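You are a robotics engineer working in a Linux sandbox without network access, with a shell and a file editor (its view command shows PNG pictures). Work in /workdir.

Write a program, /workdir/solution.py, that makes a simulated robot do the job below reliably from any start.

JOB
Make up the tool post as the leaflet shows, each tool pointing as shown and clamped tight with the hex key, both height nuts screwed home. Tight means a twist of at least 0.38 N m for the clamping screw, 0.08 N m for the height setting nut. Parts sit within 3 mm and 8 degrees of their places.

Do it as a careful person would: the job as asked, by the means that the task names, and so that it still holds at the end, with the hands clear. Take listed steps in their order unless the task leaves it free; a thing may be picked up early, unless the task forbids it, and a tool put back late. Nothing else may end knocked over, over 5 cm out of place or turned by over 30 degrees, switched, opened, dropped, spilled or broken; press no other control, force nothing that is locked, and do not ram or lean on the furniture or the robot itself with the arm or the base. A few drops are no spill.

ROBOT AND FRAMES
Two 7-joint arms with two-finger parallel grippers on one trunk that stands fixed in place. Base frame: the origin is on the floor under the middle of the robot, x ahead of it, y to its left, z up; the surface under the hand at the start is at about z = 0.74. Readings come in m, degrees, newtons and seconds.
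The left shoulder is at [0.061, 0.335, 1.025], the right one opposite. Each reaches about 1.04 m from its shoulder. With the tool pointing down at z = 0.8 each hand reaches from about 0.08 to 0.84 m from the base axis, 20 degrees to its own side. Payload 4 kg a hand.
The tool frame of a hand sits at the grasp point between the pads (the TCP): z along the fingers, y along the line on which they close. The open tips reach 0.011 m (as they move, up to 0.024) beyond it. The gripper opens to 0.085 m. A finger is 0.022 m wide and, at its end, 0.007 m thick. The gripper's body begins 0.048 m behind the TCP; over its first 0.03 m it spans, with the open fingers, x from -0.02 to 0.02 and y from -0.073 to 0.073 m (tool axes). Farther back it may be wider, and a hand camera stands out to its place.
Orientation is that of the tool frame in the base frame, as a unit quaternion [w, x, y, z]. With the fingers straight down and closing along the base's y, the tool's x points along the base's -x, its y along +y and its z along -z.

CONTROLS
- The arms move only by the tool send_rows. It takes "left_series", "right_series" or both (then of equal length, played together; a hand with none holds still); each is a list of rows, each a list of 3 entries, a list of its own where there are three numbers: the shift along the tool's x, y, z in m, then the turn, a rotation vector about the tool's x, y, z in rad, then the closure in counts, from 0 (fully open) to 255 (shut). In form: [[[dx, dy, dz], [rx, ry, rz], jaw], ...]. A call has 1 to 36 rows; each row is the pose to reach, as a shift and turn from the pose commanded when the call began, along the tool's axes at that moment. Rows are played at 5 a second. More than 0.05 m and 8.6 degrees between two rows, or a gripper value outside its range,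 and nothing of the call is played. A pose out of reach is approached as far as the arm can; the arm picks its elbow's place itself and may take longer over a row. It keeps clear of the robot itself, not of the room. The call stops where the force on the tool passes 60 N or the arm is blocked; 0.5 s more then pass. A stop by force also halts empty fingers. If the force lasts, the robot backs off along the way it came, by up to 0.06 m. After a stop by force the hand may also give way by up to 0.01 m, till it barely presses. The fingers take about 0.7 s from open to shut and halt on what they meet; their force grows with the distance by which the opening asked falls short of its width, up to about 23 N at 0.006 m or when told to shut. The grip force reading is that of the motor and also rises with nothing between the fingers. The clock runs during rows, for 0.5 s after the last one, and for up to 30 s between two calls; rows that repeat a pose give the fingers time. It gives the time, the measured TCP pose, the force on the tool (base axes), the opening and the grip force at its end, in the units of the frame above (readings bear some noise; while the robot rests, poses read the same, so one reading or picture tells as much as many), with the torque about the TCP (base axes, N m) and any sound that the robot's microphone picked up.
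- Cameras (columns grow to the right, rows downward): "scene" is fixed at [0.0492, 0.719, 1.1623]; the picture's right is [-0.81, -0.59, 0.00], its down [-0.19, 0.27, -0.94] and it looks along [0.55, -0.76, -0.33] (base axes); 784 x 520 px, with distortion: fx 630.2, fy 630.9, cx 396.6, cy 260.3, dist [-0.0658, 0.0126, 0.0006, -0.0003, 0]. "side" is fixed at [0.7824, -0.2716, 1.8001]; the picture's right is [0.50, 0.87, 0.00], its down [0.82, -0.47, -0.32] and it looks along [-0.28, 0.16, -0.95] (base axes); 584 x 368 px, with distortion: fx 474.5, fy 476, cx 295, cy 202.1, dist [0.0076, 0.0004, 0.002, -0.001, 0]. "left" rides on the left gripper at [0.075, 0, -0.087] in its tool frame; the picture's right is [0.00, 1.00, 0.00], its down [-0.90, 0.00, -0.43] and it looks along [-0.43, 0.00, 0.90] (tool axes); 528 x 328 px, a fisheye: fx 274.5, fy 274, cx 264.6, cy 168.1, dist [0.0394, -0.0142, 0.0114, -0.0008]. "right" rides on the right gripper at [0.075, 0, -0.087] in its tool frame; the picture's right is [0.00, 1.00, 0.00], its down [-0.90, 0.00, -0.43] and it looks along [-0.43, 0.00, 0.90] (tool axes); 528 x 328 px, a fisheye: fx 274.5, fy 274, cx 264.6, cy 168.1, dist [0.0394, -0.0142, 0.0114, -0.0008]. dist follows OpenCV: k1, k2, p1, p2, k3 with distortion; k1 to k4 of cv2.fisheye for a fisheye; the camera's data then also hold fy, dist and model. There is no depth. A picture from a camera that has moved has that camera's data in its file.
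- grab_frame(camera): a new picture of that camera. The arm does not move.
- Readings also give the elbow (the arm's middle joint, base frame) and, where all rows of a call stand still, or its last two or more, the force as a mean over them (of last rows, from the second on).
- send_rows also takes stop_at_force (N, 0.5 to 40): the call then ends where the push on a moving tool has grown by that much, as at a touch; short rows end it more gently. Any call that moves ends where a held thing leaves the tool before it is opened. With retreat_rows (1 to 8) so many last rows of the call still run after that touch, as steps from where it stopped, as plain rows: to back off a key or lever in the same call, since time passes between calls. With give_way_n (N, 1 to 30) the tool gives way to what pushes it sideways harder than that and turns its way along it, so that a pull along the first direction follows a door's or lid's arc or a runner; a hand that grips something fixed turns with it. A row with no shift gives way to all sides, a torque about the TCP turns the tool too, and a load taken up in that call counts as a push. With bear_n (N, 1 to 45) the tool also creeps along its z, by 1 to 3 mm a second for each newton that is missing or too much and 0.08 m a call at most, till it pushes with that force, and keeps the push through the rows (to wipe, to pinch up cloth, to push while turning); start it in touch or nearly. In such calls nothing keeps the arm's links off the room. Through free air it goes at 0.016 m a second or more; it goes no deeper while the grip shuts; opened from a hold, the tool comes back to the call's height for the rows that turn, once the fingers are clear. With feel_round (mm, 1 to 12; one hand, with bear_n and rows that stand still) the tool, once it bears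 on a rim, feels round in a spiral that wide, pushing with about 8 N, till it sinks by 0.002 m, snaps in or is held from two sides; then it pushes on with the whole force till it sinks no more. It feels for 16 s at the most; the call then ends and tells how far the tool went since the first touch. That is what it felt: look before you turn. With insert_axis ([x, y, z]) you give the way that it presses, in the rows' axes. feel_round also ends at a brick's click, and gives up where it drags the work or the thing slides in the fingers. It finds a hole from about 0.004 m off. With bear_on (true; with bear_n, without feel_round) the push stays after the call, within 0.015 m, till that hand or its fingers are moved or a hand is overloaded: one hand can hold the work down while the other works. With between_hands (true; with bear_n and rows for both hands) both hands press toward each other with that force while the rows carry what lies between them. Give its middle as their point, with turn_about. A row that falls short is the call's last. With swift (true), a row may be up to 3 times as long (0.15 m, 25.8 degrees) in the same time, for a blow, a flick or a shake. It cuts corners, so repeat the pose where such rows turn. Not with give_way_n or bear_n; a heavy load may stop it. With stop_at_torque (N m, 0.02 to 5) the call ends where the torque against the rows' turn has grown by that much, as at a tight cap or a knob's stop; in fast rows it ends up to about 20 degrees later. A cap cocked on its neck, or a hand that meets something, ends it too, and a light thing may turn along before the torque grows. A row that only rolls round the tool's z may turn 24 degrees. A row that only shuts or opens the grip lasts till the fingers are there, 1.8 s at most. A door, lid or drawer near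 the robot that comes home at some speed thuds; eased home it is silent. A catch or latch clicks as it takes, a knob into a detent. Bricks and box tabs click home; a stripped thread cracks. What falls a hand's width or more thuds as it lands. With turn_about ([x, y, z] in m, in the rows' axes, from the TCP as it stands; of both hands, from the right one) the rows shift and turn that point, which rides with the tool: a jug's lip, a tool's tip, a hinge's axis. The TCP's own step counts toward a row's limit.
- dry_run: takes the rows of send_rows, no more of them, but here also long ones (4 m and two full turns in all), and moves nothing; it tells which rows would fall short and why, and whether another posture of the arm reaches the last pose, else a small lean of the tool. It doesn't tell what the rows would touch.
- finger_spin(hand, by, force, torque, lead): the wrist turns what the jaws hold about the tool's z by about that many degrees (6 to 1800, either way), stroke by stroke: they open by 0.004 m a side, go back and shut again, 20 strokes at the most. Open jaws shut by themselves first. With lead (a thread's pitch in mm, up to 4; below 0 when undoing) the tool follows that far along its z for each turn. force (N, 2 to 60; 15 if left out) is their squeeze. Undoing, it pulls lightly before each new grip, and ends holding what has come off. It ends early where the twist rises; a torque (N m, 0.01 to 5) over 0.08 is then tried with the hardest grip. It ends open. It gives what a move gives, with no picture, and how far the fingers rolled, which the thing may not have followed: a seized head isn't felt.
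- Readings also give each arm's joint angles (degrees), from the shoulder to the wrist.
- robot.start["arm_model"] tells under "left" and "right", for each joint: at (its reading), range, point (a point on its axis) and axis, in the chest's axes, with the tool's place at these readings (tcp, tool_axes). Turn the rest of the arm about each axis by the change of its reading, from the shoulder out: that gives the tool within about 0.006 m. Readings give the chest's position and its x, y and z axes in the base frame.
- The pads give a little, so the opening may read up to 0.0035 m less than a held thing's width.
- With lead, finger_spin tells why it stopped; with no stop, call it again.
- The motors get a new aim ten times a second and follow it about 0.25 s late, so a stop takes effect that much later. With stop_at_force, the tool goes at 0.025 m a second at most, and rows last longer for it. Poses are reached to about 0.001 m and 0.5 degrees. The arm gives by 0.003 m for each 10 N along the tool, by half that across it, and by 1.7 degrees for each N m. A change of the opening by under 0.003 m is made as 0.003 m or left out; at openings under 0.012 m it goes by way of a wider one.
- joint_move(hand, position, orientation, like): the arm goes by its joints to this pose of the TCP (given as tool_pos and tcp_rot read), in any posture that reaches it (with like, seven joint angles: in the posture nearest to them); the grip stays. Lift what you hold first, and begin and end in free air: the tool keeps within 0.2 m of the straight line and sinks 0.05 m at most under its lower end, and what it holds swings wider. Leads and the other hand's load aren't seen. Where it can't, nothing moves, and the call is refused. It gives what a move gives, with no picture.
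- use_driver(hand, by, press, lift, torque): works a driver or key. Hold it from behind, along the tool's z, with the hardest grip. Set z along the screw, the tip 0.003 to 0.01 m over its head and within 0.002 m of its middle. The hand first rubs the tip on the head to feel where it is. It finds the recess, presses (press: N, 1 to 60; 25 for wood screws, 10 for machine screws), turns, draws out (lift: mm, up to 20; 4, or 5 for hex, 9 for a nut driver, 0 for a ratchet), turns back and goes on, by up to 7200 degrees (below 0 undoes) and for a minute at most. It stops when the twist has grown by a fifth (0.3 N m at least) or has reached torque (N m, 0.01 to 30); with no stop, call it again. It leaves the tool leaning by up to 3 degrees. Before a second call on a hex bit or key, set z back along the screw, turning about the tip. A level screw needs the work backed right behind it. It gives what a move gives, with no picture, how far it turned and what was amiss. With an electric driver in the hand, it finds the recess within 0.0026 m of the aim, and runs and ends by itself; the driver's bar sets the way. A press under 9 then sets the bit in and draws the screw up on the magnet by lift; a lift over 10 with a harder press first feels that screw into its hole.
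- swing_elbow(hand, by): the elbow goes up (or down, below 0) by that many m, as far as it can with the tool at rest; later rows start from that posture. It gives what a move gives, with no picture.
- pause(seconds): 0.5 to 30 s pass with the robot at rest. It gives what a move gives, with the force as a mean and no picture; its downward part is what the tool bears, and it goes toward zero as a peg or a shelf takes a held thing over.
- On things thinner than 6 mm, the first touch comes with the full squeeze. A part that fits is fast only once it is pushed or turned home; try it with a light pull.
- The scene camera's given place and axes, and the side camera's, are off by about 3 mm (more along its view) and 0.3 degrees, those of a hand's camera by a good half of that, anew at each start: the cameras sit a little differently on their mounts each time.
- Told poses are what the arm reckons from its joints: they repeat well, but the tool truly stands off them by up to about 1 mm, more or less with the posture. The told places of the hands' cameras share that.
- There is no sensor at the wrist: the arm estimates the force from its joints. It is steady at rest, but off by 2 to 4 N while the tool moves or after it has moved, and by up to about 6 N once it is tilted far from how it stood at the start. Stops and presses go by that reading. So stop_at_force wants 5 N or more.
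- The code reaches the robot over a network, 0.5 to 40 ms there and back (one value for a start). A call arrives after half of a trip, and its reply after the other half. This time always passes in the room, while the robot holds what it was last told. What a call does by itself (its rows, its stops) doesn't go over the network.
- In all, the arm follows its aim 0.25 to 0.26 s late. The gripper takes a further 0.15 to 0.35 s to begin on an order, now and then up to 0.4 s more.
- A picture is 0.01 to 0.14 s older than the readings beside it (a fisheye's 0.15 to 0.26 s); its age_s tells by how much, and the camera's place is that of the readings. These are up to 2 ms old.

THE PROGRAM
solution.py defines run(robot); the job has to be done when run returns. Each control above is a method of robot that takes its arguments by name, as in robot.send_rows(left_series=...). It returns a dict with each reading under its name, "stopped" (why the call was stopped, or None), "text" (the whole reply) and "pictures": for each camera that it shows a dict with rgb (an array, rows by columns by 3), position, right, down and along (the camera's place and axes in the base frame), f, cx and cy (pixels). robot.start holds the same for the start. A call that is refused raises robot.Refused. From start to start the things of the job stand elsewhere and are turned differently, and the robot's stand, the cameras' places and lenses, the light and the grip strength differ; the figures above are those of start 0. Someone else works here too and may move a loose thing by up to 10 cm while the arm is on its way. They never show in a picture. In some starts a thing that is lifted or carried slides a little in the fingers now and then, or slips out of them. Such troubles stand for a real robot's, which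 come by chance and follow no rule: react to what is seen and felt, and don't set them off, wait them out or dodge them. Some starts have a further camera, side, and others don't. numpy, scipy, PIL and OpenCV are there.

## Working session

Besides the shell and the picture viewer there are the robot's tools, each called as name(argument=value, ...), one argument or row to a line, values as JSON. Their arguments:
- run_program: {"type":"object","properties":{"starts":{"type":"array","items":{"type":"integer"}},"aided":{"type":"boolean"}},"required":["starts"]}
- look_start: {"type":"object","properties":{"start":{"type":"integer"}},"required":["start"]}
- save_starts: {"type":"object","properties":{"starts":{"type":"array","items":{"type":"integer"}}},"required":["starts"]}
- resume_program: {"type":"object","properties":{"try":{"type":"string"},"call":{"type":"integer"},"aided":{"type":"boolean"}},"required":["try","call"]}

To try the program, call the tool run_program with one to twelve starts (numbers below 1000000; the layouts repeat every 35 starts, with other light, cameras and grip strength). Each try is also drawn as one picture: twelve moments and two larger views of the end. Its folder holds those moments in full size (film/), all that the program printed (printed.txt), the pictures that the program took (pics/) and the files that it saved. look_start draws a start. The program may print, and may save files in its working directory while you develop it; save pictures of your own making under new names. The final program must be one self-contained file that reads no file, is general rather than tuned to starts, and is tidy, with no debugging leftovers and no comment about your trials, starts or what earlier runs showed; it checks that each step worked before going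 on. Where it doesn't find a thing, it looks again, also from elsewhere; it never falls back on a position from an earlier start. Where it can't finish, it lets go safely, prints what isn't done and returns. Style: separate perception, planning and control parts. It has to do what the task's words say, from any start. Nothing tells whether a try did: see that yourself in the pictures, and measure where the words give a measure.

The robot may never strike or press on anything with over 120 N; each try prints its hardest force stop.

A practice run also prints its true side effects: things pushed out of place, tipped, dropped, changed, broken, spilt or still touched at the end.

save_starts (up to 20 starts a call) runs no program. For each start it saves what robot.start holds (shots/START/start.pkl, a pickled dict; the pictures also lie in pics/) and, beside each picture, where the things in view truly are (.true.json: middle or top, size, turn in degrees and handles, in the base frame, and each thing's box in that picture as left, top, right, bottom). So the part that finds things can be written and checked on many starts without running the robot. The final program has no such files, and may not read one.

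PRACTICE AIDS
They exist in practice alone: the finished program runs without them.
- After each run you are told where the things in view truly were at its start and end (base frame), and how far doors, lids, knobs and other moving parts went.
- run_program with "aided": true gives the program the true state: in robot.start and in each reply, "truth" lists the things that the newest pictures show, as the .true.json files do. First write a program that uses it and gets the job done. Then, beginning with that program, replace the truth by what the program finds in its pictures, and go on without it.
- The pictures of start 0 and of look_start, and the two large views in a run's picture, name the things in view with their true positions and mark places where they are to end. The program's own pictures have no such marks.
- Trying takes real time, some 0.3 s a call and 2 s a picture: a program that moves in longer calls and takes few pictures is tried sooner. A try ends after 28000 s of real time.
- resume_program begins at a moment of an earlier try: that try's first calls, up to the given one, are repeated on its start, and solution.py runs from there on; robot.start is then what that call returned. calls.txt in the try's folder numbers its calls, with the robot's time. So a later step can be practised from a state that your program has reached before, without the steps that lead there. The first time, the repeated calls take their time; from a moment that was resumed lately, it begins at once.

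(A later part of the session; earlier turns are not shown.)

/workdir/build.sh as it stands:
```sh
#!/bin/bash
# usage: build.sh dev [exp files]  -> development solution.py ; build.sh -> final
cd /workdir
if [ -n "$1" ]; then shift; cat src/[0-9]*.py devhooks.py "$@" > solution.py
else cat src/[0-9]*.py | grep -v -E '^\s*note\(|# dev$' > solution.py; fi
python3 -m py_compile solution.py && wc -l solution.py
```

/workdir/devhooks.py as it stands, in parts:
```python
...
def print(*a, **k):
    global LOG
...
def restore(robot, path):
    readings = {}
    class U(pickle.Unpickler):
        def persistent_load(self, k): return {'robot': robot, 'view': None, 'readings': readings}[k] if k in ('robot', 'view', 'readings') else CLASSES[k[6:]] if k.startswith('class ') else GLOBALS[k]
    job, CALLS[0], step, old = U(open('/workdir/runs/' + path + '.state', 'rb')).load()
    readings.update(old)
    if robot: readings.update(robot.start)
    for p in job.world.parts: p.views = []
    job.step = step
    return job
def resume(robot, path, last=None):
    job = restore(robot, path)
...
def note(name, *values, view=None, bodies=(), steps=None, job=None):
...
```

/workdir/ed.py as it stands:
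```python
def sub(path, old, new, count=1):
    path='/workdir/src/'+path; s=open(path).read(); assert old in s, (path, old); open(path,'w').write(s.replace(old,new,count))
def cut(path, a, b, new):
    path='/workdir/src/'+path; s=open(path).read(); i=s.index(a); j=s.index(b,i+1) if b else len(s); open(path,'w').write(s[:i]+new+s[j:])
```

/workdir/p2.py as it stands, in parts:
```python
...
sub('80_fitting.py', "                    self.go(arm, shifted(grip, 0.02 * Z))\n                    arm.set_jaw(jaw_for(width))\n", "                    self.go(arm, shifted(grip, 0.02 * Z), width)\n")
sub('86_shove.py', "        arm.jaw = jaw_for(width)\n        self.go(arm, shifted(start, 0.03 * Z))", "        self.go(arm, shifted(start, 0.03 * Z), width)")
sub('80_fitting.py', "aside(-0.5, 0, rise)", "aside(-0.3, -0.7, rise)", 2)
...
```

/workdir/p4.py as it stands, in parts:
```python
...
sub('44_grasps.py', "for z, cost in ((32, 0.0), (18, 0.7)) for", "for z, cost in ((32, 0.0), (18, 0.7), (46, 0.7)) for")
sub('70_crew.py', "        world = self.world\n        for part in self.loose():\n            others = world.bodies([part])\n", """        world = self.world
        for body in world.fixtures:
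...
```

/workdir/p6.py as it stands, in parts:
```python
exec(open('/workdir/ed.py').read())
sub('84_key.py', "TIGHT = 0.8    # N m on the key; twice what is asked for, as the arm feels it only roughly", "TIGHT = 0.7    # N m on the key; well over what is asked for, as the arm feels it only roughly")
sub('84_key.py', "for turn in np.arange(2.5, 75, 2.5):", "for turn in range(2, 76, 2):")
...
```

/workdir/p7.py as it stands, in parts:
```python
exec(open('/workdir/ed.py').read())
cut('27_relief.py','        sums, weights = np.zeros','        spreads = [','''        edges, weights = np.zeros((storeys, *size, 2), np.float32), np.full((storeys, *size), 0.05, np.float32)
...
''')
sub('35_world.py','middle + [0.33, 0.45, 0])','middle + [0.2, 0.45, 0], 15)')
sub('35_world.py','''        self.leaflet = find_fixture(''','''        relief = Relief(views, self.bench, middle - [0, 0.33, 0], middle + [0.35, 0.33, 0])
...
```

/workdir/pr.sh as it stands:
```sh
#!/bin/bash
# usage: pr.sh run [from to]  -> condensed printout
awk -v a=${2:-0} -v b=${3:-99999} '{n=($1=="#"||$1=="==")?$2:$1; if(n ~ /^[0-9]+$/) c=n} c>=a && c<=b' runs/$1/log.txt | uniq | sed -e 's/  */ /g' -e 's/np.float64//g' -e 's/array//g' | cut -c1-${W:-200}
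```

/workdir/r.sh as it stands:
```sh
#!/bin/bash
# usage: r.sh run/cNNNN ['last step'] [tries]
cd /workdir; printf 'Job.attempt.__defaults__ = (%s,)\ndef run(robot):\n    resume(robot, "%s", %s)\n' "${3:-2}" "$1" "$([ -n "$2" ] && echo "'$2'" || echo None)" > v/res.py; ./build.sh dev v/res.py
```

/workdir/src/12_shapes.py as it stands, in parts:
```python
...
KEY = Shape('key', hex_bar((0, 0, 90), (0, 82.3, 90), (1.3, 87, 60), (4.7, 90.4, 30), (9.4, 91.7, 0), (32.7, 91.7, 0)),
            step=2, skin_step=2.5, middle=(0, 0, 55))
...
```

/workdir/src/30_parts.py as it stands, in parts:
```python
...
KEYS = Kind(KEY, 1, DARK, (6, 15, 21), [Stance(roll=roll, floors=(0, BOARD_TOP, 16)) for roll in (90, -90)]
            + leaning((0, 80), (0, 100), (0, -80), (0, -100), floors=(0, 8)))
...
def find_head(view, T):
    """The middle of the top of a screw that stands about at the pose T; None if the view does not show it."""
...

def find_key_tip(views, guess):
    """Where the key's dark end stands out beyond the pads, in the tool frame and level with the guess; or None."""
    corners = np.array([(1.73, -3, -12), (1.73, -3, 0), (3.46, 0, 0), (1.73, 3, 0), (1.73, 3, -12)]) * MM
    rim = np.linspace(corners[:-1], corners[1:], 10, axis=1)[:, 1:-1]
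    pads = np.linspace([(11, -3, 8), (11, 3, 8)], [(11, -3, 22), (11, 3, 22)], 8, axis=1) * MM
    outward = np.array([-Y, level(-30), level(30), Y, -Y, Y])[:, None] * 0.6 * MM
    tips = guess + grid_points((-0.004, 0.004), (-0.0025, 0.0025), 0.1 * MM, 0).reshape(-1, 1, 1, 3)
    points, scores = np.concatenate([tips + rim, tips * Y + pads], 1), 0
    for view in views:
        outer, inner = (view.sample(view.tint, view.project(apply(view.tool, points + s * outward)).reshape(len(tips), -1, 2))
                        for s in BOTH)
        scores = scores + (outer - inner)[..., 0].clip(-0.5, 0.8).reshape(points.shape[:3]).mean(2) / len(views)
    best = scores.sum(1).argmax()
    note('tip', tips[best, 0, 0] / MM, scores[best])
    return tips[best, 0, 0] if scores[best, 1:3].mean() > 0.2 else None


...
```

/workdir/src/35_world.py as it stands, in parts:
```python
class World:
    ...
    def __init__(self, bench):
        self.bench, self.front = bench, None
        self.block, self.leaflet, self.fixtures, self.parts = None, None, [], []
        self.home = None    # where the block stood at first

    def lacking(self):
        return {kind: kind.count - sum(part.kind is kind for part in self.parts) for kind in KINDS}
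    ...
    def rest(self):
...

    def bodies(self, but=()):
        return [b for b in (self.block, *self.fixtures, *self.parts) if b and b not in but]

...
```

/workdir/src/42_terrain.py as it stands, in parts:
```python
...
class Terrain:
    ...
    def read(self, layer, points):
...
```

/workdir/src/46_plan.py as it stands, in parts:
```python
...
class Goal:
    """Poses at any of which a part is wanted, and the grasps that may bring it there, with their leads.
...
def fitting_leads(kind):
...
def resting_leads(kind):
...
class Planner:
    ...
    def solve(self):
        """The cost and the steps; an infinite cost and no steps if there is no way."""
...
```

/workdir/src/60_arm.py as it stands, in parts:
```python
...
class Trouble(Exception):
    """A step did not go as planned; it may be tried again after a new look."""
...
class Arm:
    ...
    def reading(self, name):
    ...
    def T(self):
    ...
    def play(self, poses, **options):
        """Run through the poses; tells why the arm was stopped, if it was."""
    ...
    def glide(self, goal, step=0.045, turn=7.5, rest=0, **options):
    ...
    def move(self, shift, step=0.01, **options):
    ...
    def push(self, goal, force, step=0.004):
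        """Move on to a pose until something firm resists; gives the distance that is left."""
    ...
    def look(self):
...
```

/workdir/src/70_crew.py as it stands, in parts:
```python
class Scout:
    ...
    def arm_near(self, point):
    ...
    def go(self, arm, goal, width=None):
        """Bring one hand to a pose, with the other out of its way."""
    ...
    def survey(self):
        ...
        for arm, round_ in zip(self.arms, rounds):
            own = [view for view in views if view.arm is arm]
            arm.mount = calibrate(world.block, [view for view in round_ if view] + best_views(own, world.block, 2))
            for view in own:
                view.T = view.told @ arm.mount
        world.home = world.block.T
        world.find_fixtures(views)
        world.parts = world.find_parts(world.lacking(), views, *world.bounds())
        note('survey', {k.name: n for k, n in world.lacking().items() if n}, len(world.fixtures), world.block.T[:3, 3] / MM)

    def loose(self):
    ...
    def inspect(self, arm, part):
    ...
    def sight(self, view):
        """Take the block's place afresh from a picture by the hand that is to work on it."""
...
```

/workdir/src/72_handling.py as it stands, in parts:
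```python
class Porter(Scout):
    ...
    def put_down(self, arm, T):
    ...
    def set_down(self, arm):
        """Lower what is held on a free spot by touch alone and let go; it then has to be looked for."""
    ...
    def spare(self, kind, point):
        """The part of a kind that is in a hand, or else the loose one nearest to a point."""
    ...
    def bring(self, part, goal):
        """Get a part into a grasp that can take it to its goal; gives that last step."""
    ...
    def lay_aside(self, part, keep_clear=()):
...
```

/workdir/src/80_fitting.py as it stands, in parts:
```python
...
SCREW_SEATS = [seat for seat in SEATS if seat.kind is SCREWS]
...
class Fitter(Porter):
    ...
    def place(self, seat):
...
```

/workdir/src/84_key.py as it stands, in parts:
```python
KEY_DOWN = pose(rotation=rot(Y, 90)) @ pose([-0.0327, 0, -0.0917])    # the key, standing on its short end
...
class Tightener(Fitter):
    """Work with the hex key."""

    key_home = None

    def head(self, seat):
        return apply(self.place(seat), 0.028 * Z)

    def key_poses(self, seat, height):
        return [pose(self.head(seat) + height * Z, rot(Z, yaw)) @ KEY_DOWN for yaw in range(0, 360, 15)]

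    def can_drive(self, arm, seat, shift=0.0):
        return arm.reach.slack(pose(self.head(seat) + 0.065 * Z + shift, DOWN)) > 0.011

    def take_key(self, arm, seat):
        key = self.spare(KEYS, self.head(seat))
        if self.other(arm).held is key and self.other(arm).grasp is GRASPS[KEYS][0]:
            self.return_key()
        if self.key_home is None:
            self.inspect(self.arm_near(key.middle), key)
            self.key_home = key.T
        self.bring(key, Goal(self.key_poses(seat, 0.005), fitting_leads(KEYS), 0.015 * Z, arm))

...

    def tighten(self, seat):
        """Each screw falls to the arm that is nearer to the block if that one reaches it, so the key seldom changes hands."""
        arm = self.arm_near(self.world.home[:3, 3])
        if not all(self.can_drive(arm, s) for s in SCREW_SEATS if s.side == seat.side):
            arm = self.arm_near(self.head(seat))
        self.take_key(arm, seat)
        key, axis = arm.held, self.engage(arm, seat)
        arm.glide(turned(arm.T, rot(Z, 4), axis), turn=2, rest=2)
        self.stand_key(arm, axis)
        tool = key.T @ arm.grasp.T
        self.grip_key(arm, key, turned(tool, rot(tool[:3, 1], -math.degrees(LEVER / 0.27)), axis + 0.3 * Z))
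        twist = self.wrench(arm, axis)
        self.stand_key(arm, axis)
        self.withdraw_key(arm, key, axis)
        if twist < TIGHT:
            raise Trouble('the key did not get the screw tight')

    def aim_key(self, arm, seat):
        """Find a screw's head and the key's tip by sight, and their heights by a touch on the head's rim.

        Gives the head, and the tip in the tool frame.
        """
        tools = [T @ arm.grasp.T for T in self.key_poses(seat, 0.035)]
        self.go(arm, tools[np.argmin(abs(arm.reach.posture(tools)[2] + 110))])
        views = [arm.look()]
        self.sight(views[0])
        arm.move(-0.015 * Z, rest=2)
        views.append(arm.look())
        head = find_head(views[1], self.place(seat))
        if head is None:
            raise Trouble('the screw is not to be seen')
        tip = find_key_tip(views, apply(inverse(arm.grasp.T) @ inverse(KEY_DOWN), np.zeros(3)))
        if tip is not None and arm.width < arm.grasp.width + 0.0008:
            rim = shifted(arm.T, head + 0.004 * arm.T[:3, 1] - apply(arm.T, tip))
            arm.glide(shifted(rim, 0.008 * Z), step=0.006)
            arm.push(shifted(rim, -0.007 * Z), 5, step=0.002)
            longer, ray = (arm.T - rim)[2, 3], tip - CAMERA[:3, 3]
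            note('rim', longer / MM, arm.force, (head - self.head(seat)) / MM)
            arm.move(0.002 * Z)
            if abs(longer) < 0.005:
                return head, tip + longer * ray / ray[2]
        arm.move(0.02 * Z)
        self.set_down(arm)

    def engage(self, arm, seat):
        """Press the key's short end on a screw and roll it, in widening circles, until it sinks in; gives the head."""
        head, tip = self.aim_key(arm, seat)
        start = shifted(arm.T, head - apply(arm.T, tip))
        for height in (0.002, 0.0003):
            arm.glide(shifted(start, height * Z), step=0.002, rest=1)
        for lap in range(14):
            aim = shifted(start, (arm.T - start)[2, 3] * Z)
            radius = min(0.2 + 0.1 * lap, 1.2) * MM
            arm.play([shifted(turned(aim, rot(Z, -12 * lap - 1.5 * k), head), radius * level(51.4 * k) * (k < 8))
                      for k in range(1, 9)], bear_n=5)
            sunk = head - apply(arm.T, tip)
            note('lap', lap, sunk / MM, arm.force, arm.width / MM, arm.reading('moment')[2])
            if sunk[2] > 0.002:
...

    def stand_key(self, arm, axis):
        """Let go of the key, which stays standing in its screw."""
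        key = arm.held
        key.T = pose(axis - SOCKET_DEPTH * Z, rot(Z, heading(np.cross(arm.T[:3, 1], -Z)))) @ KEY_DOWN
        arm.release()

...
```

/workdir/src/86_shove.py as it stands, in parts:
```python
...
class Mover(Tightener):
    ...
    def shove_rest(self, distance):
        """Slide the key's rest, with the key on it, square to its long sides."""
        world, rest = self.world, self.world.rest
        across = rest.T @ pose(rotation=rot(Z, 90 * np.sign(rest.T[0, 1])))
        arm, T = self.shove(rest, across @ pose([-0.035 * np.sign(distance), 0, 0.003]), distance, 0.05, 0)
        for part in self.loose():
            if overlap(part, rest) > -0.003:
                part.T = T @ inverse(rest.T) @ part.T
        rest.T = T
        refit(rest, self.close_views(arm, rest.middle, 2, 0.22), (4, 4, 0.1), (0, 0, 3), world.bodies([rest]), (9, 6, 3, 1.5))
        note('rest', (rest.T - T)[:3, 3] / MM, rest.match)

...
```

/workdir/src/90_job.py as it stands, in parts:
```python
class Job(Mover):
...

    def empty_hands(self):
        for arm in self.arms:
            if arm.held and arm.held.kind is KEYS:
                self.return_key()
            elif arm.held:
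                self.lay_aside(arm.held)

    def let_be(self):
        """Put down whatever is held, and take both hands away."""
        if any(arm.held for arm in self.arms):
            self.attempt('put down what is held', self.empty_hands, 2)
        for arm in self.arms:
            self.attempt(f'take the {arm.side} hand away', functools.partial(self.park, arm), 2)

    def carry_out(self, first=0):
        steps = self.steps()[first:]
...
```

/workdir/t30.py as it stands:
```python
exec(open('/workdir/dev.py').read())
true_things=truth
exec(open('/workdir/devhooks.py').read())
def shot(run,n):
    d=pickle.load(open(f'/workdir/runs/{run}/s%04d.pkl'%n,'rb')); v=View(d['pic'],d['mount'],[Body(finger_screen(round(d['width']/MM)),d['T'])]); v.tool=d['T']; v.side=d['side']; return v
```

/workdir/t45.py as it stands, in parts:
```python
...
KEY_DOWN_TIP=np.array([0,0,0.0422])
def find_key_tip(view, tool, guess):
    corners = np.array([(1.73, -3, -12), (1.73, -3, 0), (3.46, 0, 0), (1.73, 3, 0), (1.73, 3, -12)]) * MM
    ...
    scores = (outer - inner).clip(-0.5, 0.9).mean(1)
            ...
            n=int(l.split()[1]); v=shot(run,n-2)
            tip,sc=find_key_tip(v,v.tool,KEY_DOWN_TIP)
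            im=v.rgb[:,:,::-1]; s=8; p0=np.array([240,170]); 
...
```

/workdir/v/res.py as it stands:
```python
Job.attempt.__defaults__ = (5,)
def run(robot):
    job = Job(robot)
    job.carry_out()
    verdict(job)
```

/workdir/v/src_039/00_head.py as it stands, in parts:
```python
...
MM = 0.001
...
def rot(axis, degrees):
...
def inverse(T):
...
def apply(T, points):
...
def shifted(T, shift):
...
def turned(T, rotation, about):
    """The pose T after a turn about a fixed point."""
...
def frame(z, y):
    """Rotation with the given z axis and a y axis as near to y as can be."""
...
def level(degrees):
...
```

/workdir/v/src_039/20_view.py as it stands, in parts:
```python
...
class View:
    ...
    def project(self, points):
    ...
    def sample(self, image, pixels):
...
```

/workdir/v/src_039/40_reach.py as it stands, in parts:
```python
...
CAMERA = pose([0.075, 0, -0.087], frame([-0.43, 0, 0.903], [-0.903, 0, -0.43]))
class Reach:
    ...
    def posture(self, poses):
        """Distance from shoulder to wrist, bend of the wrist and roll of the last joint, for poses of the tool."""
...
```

```bash
cd /workdir && cat > /tmp/e.py <<'E'
exec(open('/workdir/ed.py').read())
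sub('84_key.py', '''    key_home = None

''', '''    key_used = False

''')
cut('84_key.py', '''        if self.key_home is None:
            self.inspect(self.arm_near''', '''    def tighten(self, seat):''', '''        if not self.key_used:
            self.inspect(self.arm_near(key.middle), key)
            self.world.note_key_home(key)
            self.key_used = True
        self.bring(key, Goal(self.key_poses(seat, 0.005), fitting_leads(KEYS), 0.015 * Z, arm))

    def return_key(self):
        key, home = self.spare(KEYS, self.world.block.middle), self.world.key_home

        def at_home():
            return np.linalg.norm(apply(key.T - home, KEY.corners), axis=1).max() < 0.025

        if key not in self.loose() or not at_home():
            step = self.bring(key, Goal([home], resting_leads(KEYS)))
            self.put_down(step.arm, step.T)
        self.inspect(self.arm_near(key.middle), key)
        if not at_home():
            raise Trouble('the key does not lie in its place')

''')
sub('35_world.py', '''        self.home = None    # where the block stood at first
''', '''        self.home = None        # where the block stood at first
        self.key_home = None    # where the key belongs
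''')
sub('35_world.py', '''    def bodies(self, but=()):''', '''    def note_key_home(self, key):
        """Take the key's pose as its place, unless it has left its rest since it was first seen."""
        if self.key_home is None or self.rest is None or np.linalg.norm(key.middle - self.rest.middle) < 0.028:
            self.key_home = key.T

    def bodies(self, but=()):''')
sub('70_crew.py', '''        note('survey',''', '''        for key in (part for part in world.parts if part.kind is KEYS):
            world.note_key_home(key)
        note('survey',''')
sub('86_shove.py', '''        rest.T = T
''', '''        if world.key_home is not None:
            world.key_home = T @ inverse(rest.T) @ world.key_home
        rest.T = T
''')
cut('90_job.py', '''    def empty_hands(self):''', '''    def let_be(self):''', '''    def empty_hands(self):
        """Put down what is held; where that fails, it may not sit in the fingers as it is thought to."""
        try:
            for arm in self.arms:
                if arm.held and arm.held.kind is KEYS:
                    self.return_key()
                elif arm.held:
                    self.lay_aside(arm.held)
        except Trouble:
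            for arm in self.arms:
                if arm.held:
                    self.set_down(arm)
            raise

''')
s=open('/workdir/devhooks.py').read()
s=s.replace("    job.step = step\n","    job.step = step\n    if not hasattr(job.world, 'key_home'): job.world.key_home = getattr(job, 'key_home', None); job.key_used = job.world.key_home is not None\n")
open('/workdir/devhooks.py','w').write(s)
E
python3 /tmp/e.py; python3 - <<'E'
s=open('/workdir/t45.py').read()
i=s.index('def find_key_tip'); j=s.index('ims=[]')
s=s[:i]+s[j:]
s=s.replace("tip,sc=find_key_tip(v,v.tool,KEY_DOWN_TIP)","tip,sc=find_key_tip([v],KEY_DOWN_TIP),0")
open('/workdir/t45.py','w').write(s)
E
python3 t45.py | cut -c1-100; ./r.sh 041_start2/c0582 'tighten the near right screw' 3
```

```text
   0 tip [ 0.8  0.9 42.2] [0.28 0.74 0.63 0.33 0.36 0.6 ] 
   0 tip [ 0.8  0.9 42.2] [0.23 0.72 0.61 0.4  0.34 0.59] 
   0 tip [-0.2 -1.  42.2] [0.16 0.5  0.8  0.63 0.42 0.71] 
   0 tip [-0.5 -1.  42.2] [0.21 0.57 0.64 0.59 0.4  0.55] 
   0 tip [ 0.6 -1.1 42.2] [0.28 0.54 0.68 0.7  0.46 0.7 ] 
   0 tip [ 0.8 -1.  42.2] [0.29 0.55 0.68 0.72 0.45 0.68] 
   0 tip [ 0.3 -1.1 42.2] [0.25 0.6  0.7  0.66 0.43 0.64] 
   0 tip [-1.4  1.7 42.2] [ 0.52  0.79  0.68 -0.05  0.69  0.56] 
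   0 tip [-1.2  0.1 42.2] [0.19 0.68 0.78 0.38 0.57 0.41] 
   0 tip [-0.3  1.7 42.2] [0.72 0.8  0.75 0.24 0.76 0.44] 
   0 tip [-0.1  1.7 42.2] [0.58 0.79 0.73 0.25 0.62 0.35] 
   0 tip [-1.2  0.2 42.2] [0.27 0.71 0.8  0.57 0.6  0.59] 
   0 tip [ 0.8  1.6 42.2] [0.18 0.4  0.71 0.47 0.43 0.69] 
   0 tip [-0.4 -0.3 42.2] [0.26 0.6  0.8  0.69 0.51 0.74] 
   0 tip [-0.5 -0.2 42.2] [0.27 0.71 0.8  0.7  0.5  0.64] 
   0 tip [-1.3 -0.1 42.2] [0.33 0.71 0.78 0.69 0.51 0.6 ] 
   0 tip [ 0.1  1.1 42.2] [0.26 0.64 0.7  0.6  0.47 0.63] 
   0 tip [ 0.1  0.8 42.2] [0.19 0.61 0.61 0.48 0.48 0.65] 
   0 tip [-0.9 -0.4 42.2] [0.25 0.65 0.75 0.6  0.36 0.69] 
   0 tip [-0.5 -0.2 42.2] [0.27 0.68 0.76 0.63 0.28 0.71] 
   0 tip [-1.4  0.6 42.2] [0.59 0.75 0.71 0.4  0.7  0.53] 
   0 tip [-1.2  0.7 42.2] [0.61 0.73 0.69 0.33 0.73 0.53] 
   0 tip [ 0.8  2.  42.2] [0.78 0.75 0.8  0.61 0.77 0.56] 
   0 tip [-1.   0.1 42.2] [0.5  0.55 0.71 0.11 0.63 0.58] 
   0 tip [ 0.1 -0.  42.2] [0.59 0.76 0.62 0.12 0.65 0.53] 
   0 tip [ 0.2 -0.1 42.2] [0.6  0.76 0.65 0.23 0.65 0.51] 
   0 tip [ 0.4 -0.7 42.2] [0.22 0.67 0.79 0.52 0.62 0.64] 
   0 tip [ 0.3 -0.9 42.2] [0.22 0.67 0.8  0.56 0.6  0.65] 
   0 tip [-0.6 -0.5 42.2] [0.2  0.55 0.7  0.74 0.65 0.79] 
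   0 tip [-1.8 -0.6 42.2] [0.37 0.46 0.45 0.45 0.48 0.45] 
   0 tip [ 0.2  1.2 42.2] [0.41 0.61 0.29 0.16 0.55 0.46] 
   0 tip [-0.1 -0.6 42.2] [0.33 0.43 0.58 0.58 0.55 0.51] 
   0 tip [-1.5 -1.  42.2] [0.38 0.46 0.64 0.71 0.54 0.76] 
2885 solution.py
```

```bash
cd /workdir && cat > t46.py <<'E'
exec(open('/workdir/t34.py').read())
ys=np.arange(-12,12,0.05)
for run,n in [('041_start2',585),('041_start2',945),('041_start3',894),('041_start5',736),('041_start6',740),('041_start6',883),('041_start7',583)]:
    v=shot(run,n)
    P=np.stack(np.broadcast_arrays(11,ys[None],np.arange(8,22,2)[:,None]),-1)*MM
    g=v.sample(v.tint,v.project(apply(v.tool,P)))[...,0].mean(0); d=np.gradient(g)*20
    d=np.convolve(d,np.ones(9)/9,'same')
    pk=[(round(ys[i],1),round(d[i],2)) for i in range(1,len(d)-1) if abs(d[i])>0.12 and abs(d[i])>=abs(d[max(0,i-10):i+10]).max()]
    print(run,n,[(float(a),round(float(b),2)) for a,b in pk])
E
python3 t46.py
```

```text
041_start2 585 [(-10.0, 0.19), (-4.3, -0.55), (-2.5, -0.46), (-0.1, -0.32), (1.6, 1.0), (3.9, 0.59), (9.6, -1.01), (11.2, 0.48)]
041_start2 945 [(-8.6, 0.18), (-7.7, -0.13), (-3.0, -0.82), (-1.3, -1.13), (0.9, 0.4), (3.1, 0.49), (5.3, 0.84), (10.0, 0.17), (10.8, -0.14)]
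041_start3 894 [(-9.0, 0.12), (-3.4, -0.62), (-1.6, -0.57), (0.6, -0.37), (2.8, 0.86), (4.7, 0.67), (10.2, -0.87), (11.8, 0.19)]
041_start5 736 [(-3.8, -0.6), (-1.7, -0.63), (0.4, -0.38), (2.2, 0.88), (4.1, 0.59), (9.8, -0.99)]
041_start6 740 [(-10.5, 0.27), (-5.0, -0.71), (-2.8, -0.9), (-1.0, -0.3), (1.1, 1.01), (3.2, 0.7), (8.7, -0.99), (11.8, 0.17)]
041_start6 883 [(-9.2, 0.37), (-3.7, -0.85), (-1.8, -0.59), (0.4, -0.43), (2.1, 1.27), (4.4, 0.86), (10.0, -0.43)]
041_start7 583 [(-9.2, 0.79), (-3.4, -0.56), (-1.8, -0.55), (2.2, 0.61), (4.5, 0.58), (10.3, -0.97), (11.8, 0.53)]
```

```bash
cd /workdir && sed -i 's/pads = np.linspace(\[(11, -3, 8), (11, 3, 8)\], \[(11, -3, 22), (11, 3, 22)\], 8, axis=1)/pads = np.linspace([(11, -4.1, 8), (11, 4.1, 8)], [(11, -4.1, 22), (11, 4.1, 22)], 8, axis=1)/' src/30_parts.py && python3 t45.py | cut -c10-30 | tr '\n' ' '; ./r.sh 041_start2/c0582 'tighten the near right screw' 3
```

```text
[ 1.1 -0.  42.2] [ 0. [ 1.1 -0.  42.2] [ 0. [ 0.2 -0.1 42.2] [0.4 [-0.4 -0.3 42.2] [0.4 [ 0.7 -0.3 42.2] [0.5 [ 0.9 -0.3 42.2] [0.5 [ 0.4 -0.4 42.2] [0.5 [-1.1  0.9 42.2] [0.5 [-1.   0.9 42.2] [0.3 [-0.   1.1 42.2] [0.6 [ 0.3  1.1 42.2] [0.5 [-0.9  1.1 42.2] [0.5 [ 1.2  0.6 42.2] [ 0. [-0.1  0.5 42.2] [0.3 [-0.2  0.4 42.2] [0.4 [-1.   0.4 42.2] [0.4 [ 0.3  0.4 42.2] [0.3 [ 0.1 -0.1 42.2] [0.3 [-0.7  0.2 42.2] [0.4 [-0.3  0.3 42.2] [0.4 [-1.2 -0.  42.2] [0.6 [-1.   0.1 42.2] [0.6 [ 0.8  2.4 42.2] [0.8 [-0.8 -0.7 42.2] [0.2 [ 0.1 -0.7 42.2] [0.3 [ 0.4 -0.8 42.2] [0.3 [ 0.9  0.2 42.2] [0.5 [ 0.9 -0.  42.2] [0.5 [-0.5  0.3 42.2] [0.3 [-1.7 -0.  42.2] [0.4 [-0.1  0.5 42.2] [0.4 [-0.2  0.2 42.2] [0.4 [-1.4 -0.1 42.2] [0.3 2885 solution.py
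```

resume_program(
  try="041_start2",
  call=582,
  aided=true,
)

```text
start 2: the program ran to its end; ended at 2132 s after 301 calls; force stops 0; side effects: none; picture: runs/042_start2/film.png
truly, at the start (base frame, m): locking plunger middle [0.528, -0.249, 0.757], turned 73.0 degrees; cam spindle middle [0.676, -0.327, 0.75], turned -90.0 degrees; spare tool holder middle [0.496, -0.087, 0.768], turned 83.0 degrees; spare turning tool middle [0.467, -0.183, 0.746], turned -13.0 degrees; locking plunger middle [0.54, 0.389, 0.748], turned 61.0 degrees; cam spindle middle [0.578, 0.232, 0.773], turned 5.0 degrees; spare tool holder middle [0.653, 0.199, 0.777], turned 50.0 degrees; spare turning tool middle [0.462, 0.17, 0.746], turned -121.0 degrees; clamping screw middle [0.58, -0.22, 0.765], turned -90.0 degrees; clamping screw middle [0.599, -0.284, 0.754], turned 21.0 degrees; height setting nut middle [0.534, 0.073, 0.755], turned -27.0 degrees; clamping screw middle [0.634, 0.299, 0.754], turned 13.0 degrees; clamping screw middle [0.583, 0.369, 0.745], turned 66.0 degrees; height setting nut middle [0.484, 0.413, 0.755], turned -77.0 degrees; second holder board middle [0.602, 0.261, 0.759], turned -97.0 degrees; large hex key middle [0.459, 0.053, 0.759], turned -87.0 degrees
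truly, at the end (base frame, m): locking plunger middle [0.655, -0.011, 0.793], turned 90.0 degrees; cam spindle middle [0.655, 0.01, 0.81], turned 89.0 degrees; spare tool holder middle [0.655, -0.03, 0.798], turned -91.0 degrees; spare turning tool middle [0.646, -0.037, 0.786], turned -92.0 degrees; locking plunger middle [0.655, 0.071, 0.793], turned 90.0 degrees; cam spindle middle [0.655, 0.051, 0.81], turned -90.0 degrees; spare tool holder middle [0.655, 0.091, 0.798], turned 90.0 degrees; spare turning tool middle [0.664, 0.1, 0.786], turned 91.0 degrees; clamping screw middle [0.628, -0.038, 0.806], turned -45.0 degrees; clamping screw middle [0.68, -0.039, 0.806], turned -105.0 degrees; height setting nut middle [0.534, 0.073, 0.755], turned -27.0 degrees; clamping screw middle [0.681, 0.099, 0.806], turned 102.0 degrees; clamping screw middle [0.629, 0.1, 0.806], turned -72.0 degrees; height setting nut middle [0.484, 0.413, 0.755], turned -77.0 degrees; yellow duster middle [0.568, -0.695, 0.759], its own corners [[0.672, -0.774, 0.756], [0.605, -0.677, 0.743], [0.565, -0.538, 0.741], [0.485, -0.783, 0.741]], 35% lying open; second holder board middle [0.602, 0.261, 0.759], turned -97.0 degrees
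721 tighten the far right screw: the key did not get into the screw
800 tighten the near right screw: the key did not get into the screw
883 The tool post is made up.
```

```bash
cd /workdir; ./pr.sh 042_start2 | grep -v -E 'ease|wrench|plan|hover|took' | sed -e 's/stopped in row//' | cut -c1-140 | head -120
```

```text
== 582 tighten the near left screw 0 t 1673.6 wall 825 cpu 1
 585 block [ 0.12 -0.28 0. ] 0.82 
 587 tip [-0.4 0.2 42.15] [0.22 0.67 0.78 0.06 0.49 0.56] 
 # 589 1682.7 send_rows [' 7 (left hand): force'] [-0.1 -2.2 -0.2]
 # 590 1684.0 send_rows [' 4 (left hand): force'] [ 0. -2.2 -0.1]
 590 rim 1.25 [ 0. -2.2 -0.1] [-0.18 -0. -0. ] 
 594 lap 0 [-0.93 -0.35 0.11] [-1.9 -2.9 4. ] 6.0 -0.09 
 595 lap 1 [-0.13 -0.07 0. ] [-0.2 -2.1 4.2] 6.0 -0.16 
 596 lap 2 [-0.09 -0.17 0.1 ] [ 0.6 -1.2 3.5] 6.0 -0.15 
 597 lap 3 [-0.33 0.31 0.1 ] [ 0.3 -1.3 3.7] 6.0 -0.07 
 598 lap 4 [0.66 0.66 5.1 ] [ 0.6 -1. 4. ] 6.0 0.1 
 602 key grip 6.0 [ 1.2 -2.8 -0.4] 
 628 standing [ 1.26 -2. 1.02] [ 0.96 -4.21 -5.97] 0.65 TRUE [-0.03 0.48 -2.99] yaw 18.0 -36 tilt 91 85.8 
 632 key grip 6.0 [ 1.1 -3. -2. ] 
== 636 tighten the far right screw 0 t 1749.8 wall 881 cpu 4
 643 gauge [-0.94 0.75 -0.43] [-0.27 -0.66 -0.25] 0.83 TRUE [-0.42 -0.28 -1.9 ] yaw 180.0 -92 tilt 26 86.6 
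 650 gauge [-0.47 -0.25 -0.18] [ 0.1 -0.02 -0.03] 0.67 TRUE [ 0.16 0.17 -1.29] yaw 180.0 -92 tilt 26 86.5 
 656 gauge [0.32 1.13 0.15] [-0.36 0.09 0.04] 0.75 TRUE [-0.85 -0.11 -0.09] yaw -88.0 2 tilt 0 89.9 
 670 inspect key [-1.99 1.08 -0.05] 0.78 TRUE [-0.05 0.01 0.05] yaw -88.0 2 tilt 0 90.0 
 678 gauge [ 0.02 -0.39 0.11] [ 0.37 -0.25 0.51] 0.74 TRUE [ 0.16 -0.45 -0.06] yaw -88.0 2 tilt 0 90.2 
 686 gauge [ 1.47 0.25 -0.08] [-0.35 0.3 -0.41] 0.69 TRUE [-3.15 -0.33 -0.08] yaw 0.0 115 tilt 51 116.5 
 693 gauge [0.04 0.57 0.02] [ 0.11 -0.05 0.34] 0.64 TRUE [-2.97 -0.04 0.5 ] yaw 0.0 115 tilt 51 116.6 
 698 block [0.83 0.75 0. ] 0.62 
 700 tip [-0.7 1. 42.15] [0.5 0.8 0.79 0.6 0.62 0.64] 
 # 702 1859.3 send_rows [' 7 (right hand): force'] [0.9 0. 1.4]
 # 703 1860.7 send_rows [' 4 (right hand): force'] [ 1.1 -0.1 1.8]
 703 rim 1.48 [ 1.1 -0.1 1.8] [ 0.62 0.11 -0. ] 
 707 lap 0 [-0.27 -0.87 0.1 ] [-0.3 -0.2 5.5] 6.0 -0.17 
 708 lap 1 [ 0.16 -0.17 0.11] [2.2 0.2 6.1] 6.0 -0.08 
 709 lap 2 [0.19 0.54 0.31] [ 0. -0.5 4.3] 6.0 -0.05 
 710 lap 3 [-0.18 0.29 0.31] [ 0.4 -0.5 4.4] 6.0 -0.02 
 711 lap 4 [-0.03 -0.29 0.31] [ 0.2 -0.7 5.6] 6.0 -0.08 
 712 lap 5 [-0.05 -0.32 0.31] [ 1. -0.4 5.9] 6.0 -0.16 
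 713 lap 6 [-0.23 0.21 0.2 ] [ 0.6 -0.5 4.2] 6.0 -0.11 
 714 lap 7 [-0.12 -0.05 0.21] [2.7 1.2 4.2] 6.0 -0.17 
 715 lap 8 [ 0.32 -0.16 0.21] [ 1.9 -0.2 4.2] 6.0 -0.17 
 716 lap 9 [0.25 0.82 0.2 ] [3. 0.3 4.8] 6.0 -0.08 
 717 lap 10 [-0.49 -0.13 0.22] [ 3. -1.2 4.8] 6.0 0.05 
 718 lap 11 [-0.12 -0.64 0.31] [ 2.2 -0.2 3.5] 6.0 0.01 
 719 lap 12 [-0.1 -0.03 0.21] [1.7 0.2 4. ] 6.0 0.0 
 720 lap 13 [-0.04 0.51 0.01] [2.2 0. 4.7] 6.0 -0.13 
tighten the far right screw: the key did not get into the screw
== 721 tighten the far right screw 1 t 1894.8 wall 976 cpu 9
 724 block [-0.21 0.06 0. ] 0.64 
 726 tip [-0.6 1. 42.15] [0.5 0.79 0.76 0.55 0.63 0.64] 
 # 728 1905.8 send_rows [' 7 (right hand): force'] [ 1.5 -0.6 4. ]
 # 729 1907.2 send_rows [' 4 (right hand): force'] [ 1.5 -0.3 3.7]
 729 rim 1.16 [ 1.5 -0.3 3.7] [ 0.61 0.26 -0. ] 
 733 lap 0 [-0.48 0.77 3.59] [4.4 0.6 2.2] 6.0 0.05 
 737 key grip 6.0 [1.4 1.8 1.8] 
 766 standing [0.51 0.23 1.21] [ 4.05 -4.66 -1.68] 0.76 TRUE [-0.83 -0.17 -2.97] yaw 106.0 88 tilt 91 85.3 
 770 key grip 6.0 [0.9 0.4 1.6] 
== 774 tighten the near right screw 0 t 1969.3 wall 1028 cpu 11
 777 block [ 0.04 -0.01 -0. ] 0.62 
 779 tip [-0.3 1. 42.15] [0.46 0.79 0.8 0.67 0.59 0.65] 
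 # 781 1976.8 send_rows [' 7 (right hand): force'] [ 1.9 -1.3 2.4]
 # 782 1978.2 send_rows [' 4 (right hand): force'] [ 1.8 -1. 2.5]
 782 rim 1.41 [ 1.8 -1. 2.5] [ 0.89 -0.61 -0. ] 
 786 lap 0 [-0.52 -0.87 0.21] [ 1. -0.8 4.3] 6.0 -0.02 
 787 lap 1 [-0.02 0.41 0.21] [ 1. -1.8 4.8] 6.0 -0.1 
 788 lap 2 [0.52 0.26 0.11] [ 1.2 -1.3 4.8] 6.0 -0.05 
 789 lap 3 [-0.58 -0.22 0.1 ] [ 0.6 -2. 5.1] 6.0 -0.04 
 790 lap 4 [0.3 0.26 0.11] [ 3.2 -1.6 3.3] 6.0 -0.1 
 791 lap 5 [-0.39 0.01 0.21] [ 1.2 -0.5 4.6] 6.0 -0.12 
 792 lap 6 [-0.19 -0.04 0.21] [ 1.6 -1.9 4.6] 6.0 0.02 
 793 lap 7 [ 0.78 -0.21 0.1 ] [ 1.4 -0.3 3.8] 6.0 -0.09 
 794 lap 8 [0.02 0.8 0.11] [1.6 1. 3.3] 6.0 -0.05 
 795 lap 9 [-0.75 -1.22 0.11] [ 2.2 -0.8 5.1] 6.0 -0.04 
 796 lap 10 [-0.24 0.84 0.11] [ 1.5 -0.6 4.6] 6.0 -0.04 
 797 lap 11 [0.29 0.2 0.1 ] [ 2.2 -1.1 4.4] 6.0 -0.03 
 798 lap 12 [ 0.38 -0.48 0.11] [0.7 0. 3.8] 6.0 -0.09 
 799 lap 13 [-0.45 -0.13 0.11] [ 2.3 -1.5 3.7] 6.0 -0.17 
tighten the near right screw: the key did not get into the screw
== 800 tighten the near right screw 1 t 2012.3 wall 1066 cpu 12
 803 block [-0.02 -0.09 -0. ] 0.63 
 805 tip [ 0.3 1.1 42.15] [0.55 0.79 0.79 0.66 0.67 0.65] 
 # 807 2023.9 send_rows [' 8 (right hand): force'] [ 1.8 -0.7 3.4]
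 # 808 2025.2 send_rows [' 4 (right hand): force'] [ 1.5 -0.5 3.6]
 808 rim 1.09 [ 1.5 -0.5 3.6] [ 0.73 -0.36 -0. ] 
 812 lap 0 [0.2 0.34 4.68] [ 1.7 -0.1 5. ] 6.0 0.06 
 816 key grip 6.0 [-0.2 -0.8 2.1] 
 842 standing [-0.26 0.71 1.02] [-1.99 -5.1 -1.55] 0.71 TRUE [-1.01 -0.08 -2.7 ] yaw 105.0 87 tilt 90 84.9 
 846 key grip 6.0 [1.2 0.6 1.6] 
== 850 put down what is held 0 t 2083.3 wall 1114 cpu 14
 857 gauge [ 0.77 -0.66 -0.13] [-0.5 -0.82 0.56] 0.74 TRUE [-3.11 -0.93 0.67] yaw 0.0 116 tilt 51 117.6 
 864 gauge [-0.18 -0.25 0. ] [0.35 0. 0.33] 0.72 TRUE [-2.86 -1.14 0.76] yaw 0.0 115 tilt 51 117.4 
 869 gauge [-0.55 0.16 -0.19] [0.52 0.14 0.18] 0.76 TRUE [ 0.36 0.31 -0.62] yaw -87.0 2 tilt 1 89.9 
 880 inspect key [ 0.26 0.21 -0.02] 0.81 TRUE [-0.18 -0.22 0.03] yaw -87.0 3 tilt 0 90.0 
== 880 take the left hand away 0 t 2127.0 wall 1138 cpu 16
== 883 take the right hand away 0 t 2132.1 wall 1140 cpu 16
The tool post is made up.
```

```bash
cd /workdir && cat > /tmp/e.py <<'E'
exec(open('/workdir/ed.py').read())
cut('84_key.py', '''    def aim_key(self, arm, seat):''', '''    def stand_key(self, arm, axis):''', '''    def aim_key(self, arm, seat):
        """Find a screw's head and the key's tip by sight, and their heights by a touch on the head's rim.

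        Gives the head, and the tip in the tool frame. Two pictures a quarter turn apart show how far the camera is off.
        """
        tools = [T @ arm.grasp.T for T in self.key_poses(seat, 0.02)]
        tool, views = tools[np.argmin(abs(arm.reach.posture(tools)[2] + 20))], []
        for turn in (0, 90):
            self.go(arm, turned(tool, rot(Z, turn), tool[:3, 3]))
            views.append(arm.look())
        self.sight(views[1])
        heads = [find_head(view, self.place(seat)) for view in views]
        if heads[0] is None or heads[1] is None:
            raise Trouble('the screw is not to be seen')
        tip = find_key_tip(views, apply(inverse(arm.grasp.T) @ inverse(KEY_DOWN), np.zeros(3)))
        if tip is not None and arm.width < arm.grasp.width + 0.0008:
            error = np.r_[np.linalg.solve((views[1].tool - views[0].tool)[:2, :2], (heads[1] - heads[0])[:2]), 0]
            head, tip = heads[1] - arm.T[:3, :3] @ error, tip - error
            rim = shifted(arm.T, head + 0.004 * arm.T[:3, 1] - apply(arm.T, tip))
            arm.glide(shifted(rim, 0.008 * Z), step=0.006)
            arm.push(shifted(rim, -0.007 * Z), 5, step=0.002)
            longer, ray = (arm.T - rim)[2, 3], tip - CAMERA[:3, 3]
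            note('rim', longer / MM, 'error', error / MM, (head - self.head(seat)) / MM, (tip + longer * ray / ray[2]) / MM)
            arm.move(0.002 * Z)
            if abs(longer) < 0.005:
                return head, tip + longer * ray / ray[2]
        arm.move(0.02 * Z)
        self.set_down(arm)

    def engage(self, arm, seat):
        """Press the key's short end on a screw and roll it, in widening circles, until it sinks in; gives the head."""
        head, tip = self.aim_key(arm, seat)
        start = shifted(arm.T, head - apply(arm.T, tip))
        for height in (0.002, 0.0003):
            arm.glide(shifted(start, height * Z), step=0.002, rest=1)
        for lap in range(14):
            aim = shifted(start, (arm.T - start)[2, 3] * Z)
            radius = (0.6 if lap < 5 else 1.0 if lap < 10 else 1.4) * MM
            arm.play([shifted(turned(aim, rot(Z, -12 * lap - 1.5 * k), head), radius * level(51.4 * k) * (k < 8))
                      for k in range(1, 9)], bear_n=5)
            sunk = head - apply(arm.T, tip)
            note('lap', lap, sunk / MM, arm.force, arm.width / MM, arm.reading('moment')[2])
            if sunk[2] > 0.002:
                return head
        arm.move(0.02 * Z, step=0.004)
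        raise Trouble('the key did not get into the screw')

''')
E
python3 /tmp/e.py; cat > v/x.py <<'E'
def run(robot):
    job = restore(robot, '041_start2/c0582'); arm = job.arms[0]
    kp = job.key_poses
    for i in range(8):
        seat = SCREW_SEATS[i % 2]
        job.key_poses = lambda s, h: [turned(T, rot(Z, (i // 2) * 15 + 0), job.head(s)) for T in [kp(s, h)[np.argmin(abs(arm.reach.posture([T @ arm.grasp.T for T in kp(s, h)])[2] + 30))]]]
        try:
            head = job.engage(arm, seat)
            arm.glide(turned(arm.T, rot(Z, 4), head), turn=2, rest=2)
            note('in', (head - apply(arm.T @ arm.grip @ inverse(KEY_DOWN), np.zeros(3))) / MM)
            arm.move(0.02 * Z, step=0.002)
        except Trouble as e: print(e)
E
./build.sh dev v/x.py
```

```text
2896 solution.py
```

resume_program(
  try="041_start2",
  call=582,
)

```text
start 2: the program ran to its end; ended at 1841 s after 114 calls; force stops 0; side effects: post key is still touched; picture: runs/043_start2/film.png
truly, at the start (base frame, m): locking plunger middle [0.528, -0.249, 0.757], turned 73.0 degrees; cam spindle middle [0.676, -0.327, 0.75], turned -90.0 degrees; spare tool holder middle [0.496, -0.087, 0.768], turned 83.0 degrees; spare turning tool middle [0.467, -0.183, 0.746], turned -13.0 degrees; locking plunger middle [0.54, 0.389, 0.748], turned 61.0 degrees; cam spindle middle [0.578, 0.232, 0.773], turned 5.0 degrees; spare tool holder middle [0.653, 0.199, 0.777], turned 50.0 degrees; spare turning tool middle [0.462, 0.17, 0.746], turned -121.0 degrees; clamping screw middle [0.58, -0.22, 0.765], turned -90.0 degrees; clamping screw middle [0.599, -0.284, 0.754], turned 21.0 degrees; height setting nut middle [0.534, 0.073, 0.755], turned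 -27.0 degrees; clamping screw middle [0.634, 0.299, 0.754], turned 13.0 degrees; clamping screw middle [0.583, 0.369, 0.745], turned 66.0 degrees; height setting nut middle [0.484, 0.413, 0.755], turned -77.0 degrees; second holder board middle [0.602, 0.261, 0.759], turned -97.0 degrees; large hex key middle [0.459, 0.053, 0.759], turned -87.0 degrees
truly, at the end (base frame, m): cam spindle middle [0.655, 0.01, 0.81], turned 89.0 degrees; spare tool holder middle [0.655, -0.029, 0.798], turned -90.0 degrees; spare turning tool middle [0.646, -0.037, 0.786], turned -90.0 degrees; cam spindle middle [0.655, 0.051, 0.81], turned -90.0 degrees; spare tool holder middle [0.655, 0.091, 0.798], turned 89.0 degrees; spare turning tool middle [0.665, 0.099, 0.786], turned 90.0 degrees; clamping screw middle [0.629, -0.038, 0.806], turned -21.0 degrees; clamping screw middle [0.681, -0.038, 0.806], turned -85.0 degrees; height setting nut middle [0.534, 0.073, 0.755], turned -27.0 degrees; clamping screw middle [0.681, 0.099, 0.806], turned 101.0 degrees; clamping screw middle [0.629, 0.099, 0.806], turned -53.0 degrees; height setting nut middle [0.484, 0.413, 0.755], turned -77.0 degrees; large hex key middle [0.63, 0.055, 0.849], turned 94.0 degrees; tool post block middle [0.655, 0.03, 0.781], turned -90.0 degrees; second holder board middle [0.602, 0.261, 0.759], turned -97.0 degrees; hex key rest middle [0.459, 0.053, 0.748], turned -87.0 degrees
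```

```bash
cd /workdir; cat > k.sh <<'E'
./pr.sh $1 | awk '/ tip /{t=$0; sub(/\] \[.*/,"]",t)} / rim /{if(l)print "   ",l; l=""; print t, $0} / lap /{l=$0} /did not/{print "FAIL"} END{print "   ",l}' | cut -c1-170
E
sh k.sh 043_start2
```

```text
 588 tip [-0.6 -0. 42.15]  591 rim 0.99 error [-0.13 -0.04 0. ] [0.47 0.33 0. ] [-1.04 0.04 43.14] 
     597 lap 2 [0.42 0.96 4.9 ] [ 1.4 -3.6 4.4] 6.0 0.06 
 606 tip [-0.4 -0.1 42.15]  609 rim 1.15 error [-0.23 -0.12 0. ] [-0.05 -0.09 0. ] [-0.84 0.02 43.3 ] 
FAIL
     616 lap 3 [0.62 0.64 3.81] [-0.1 -3.2 1.4] 6.0 -0.01 
 633 tip [ 3.3 -0. 42.15]  636 rim 1.46 error [-0.42 0.08 0. ] [-0.29 -0. -0. ] [ 2.91 -0.08 43.6 ] 
     640 lap 0 [-0.64 1.9 3.48] [-0.9 -1.4 5.8] 6.9 0.26 
 649 tip [ 2.1 0.6 42.15]  652 rim 1.93 error [-0.68 -0.97 0. ] [0.39 0.71 0. ] [ 1.7 1.59 44.07] 
     658 lap 2 [-0.32 0.6 2.9 ] [-1.2 -2.2 4.4] 6.0 -0.24 
 667 tip [ 1.3 0.7 42.15]  670 rim 1.69 error [-0.22 -0.08 0. ] [-0.3 0.27 -0. ] [ 0.56 0.79 43.83] 
     675 lap 1 [-0.86 0.42 5. ] [ 0.6 -1.5 4.2] 6.0 0.11 
 684 tip [ 1.1 0.3 42.15]  687 rim 1.73 error [-0.34 0.03 0. ] [-0.2 -0.1 -0. ] [ 0.46 0.27 43.87] 
     694 lap 3 [-0.13 0.2 4.91] [-0.4 -1.6 4.3] 6.3 0.16 
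```

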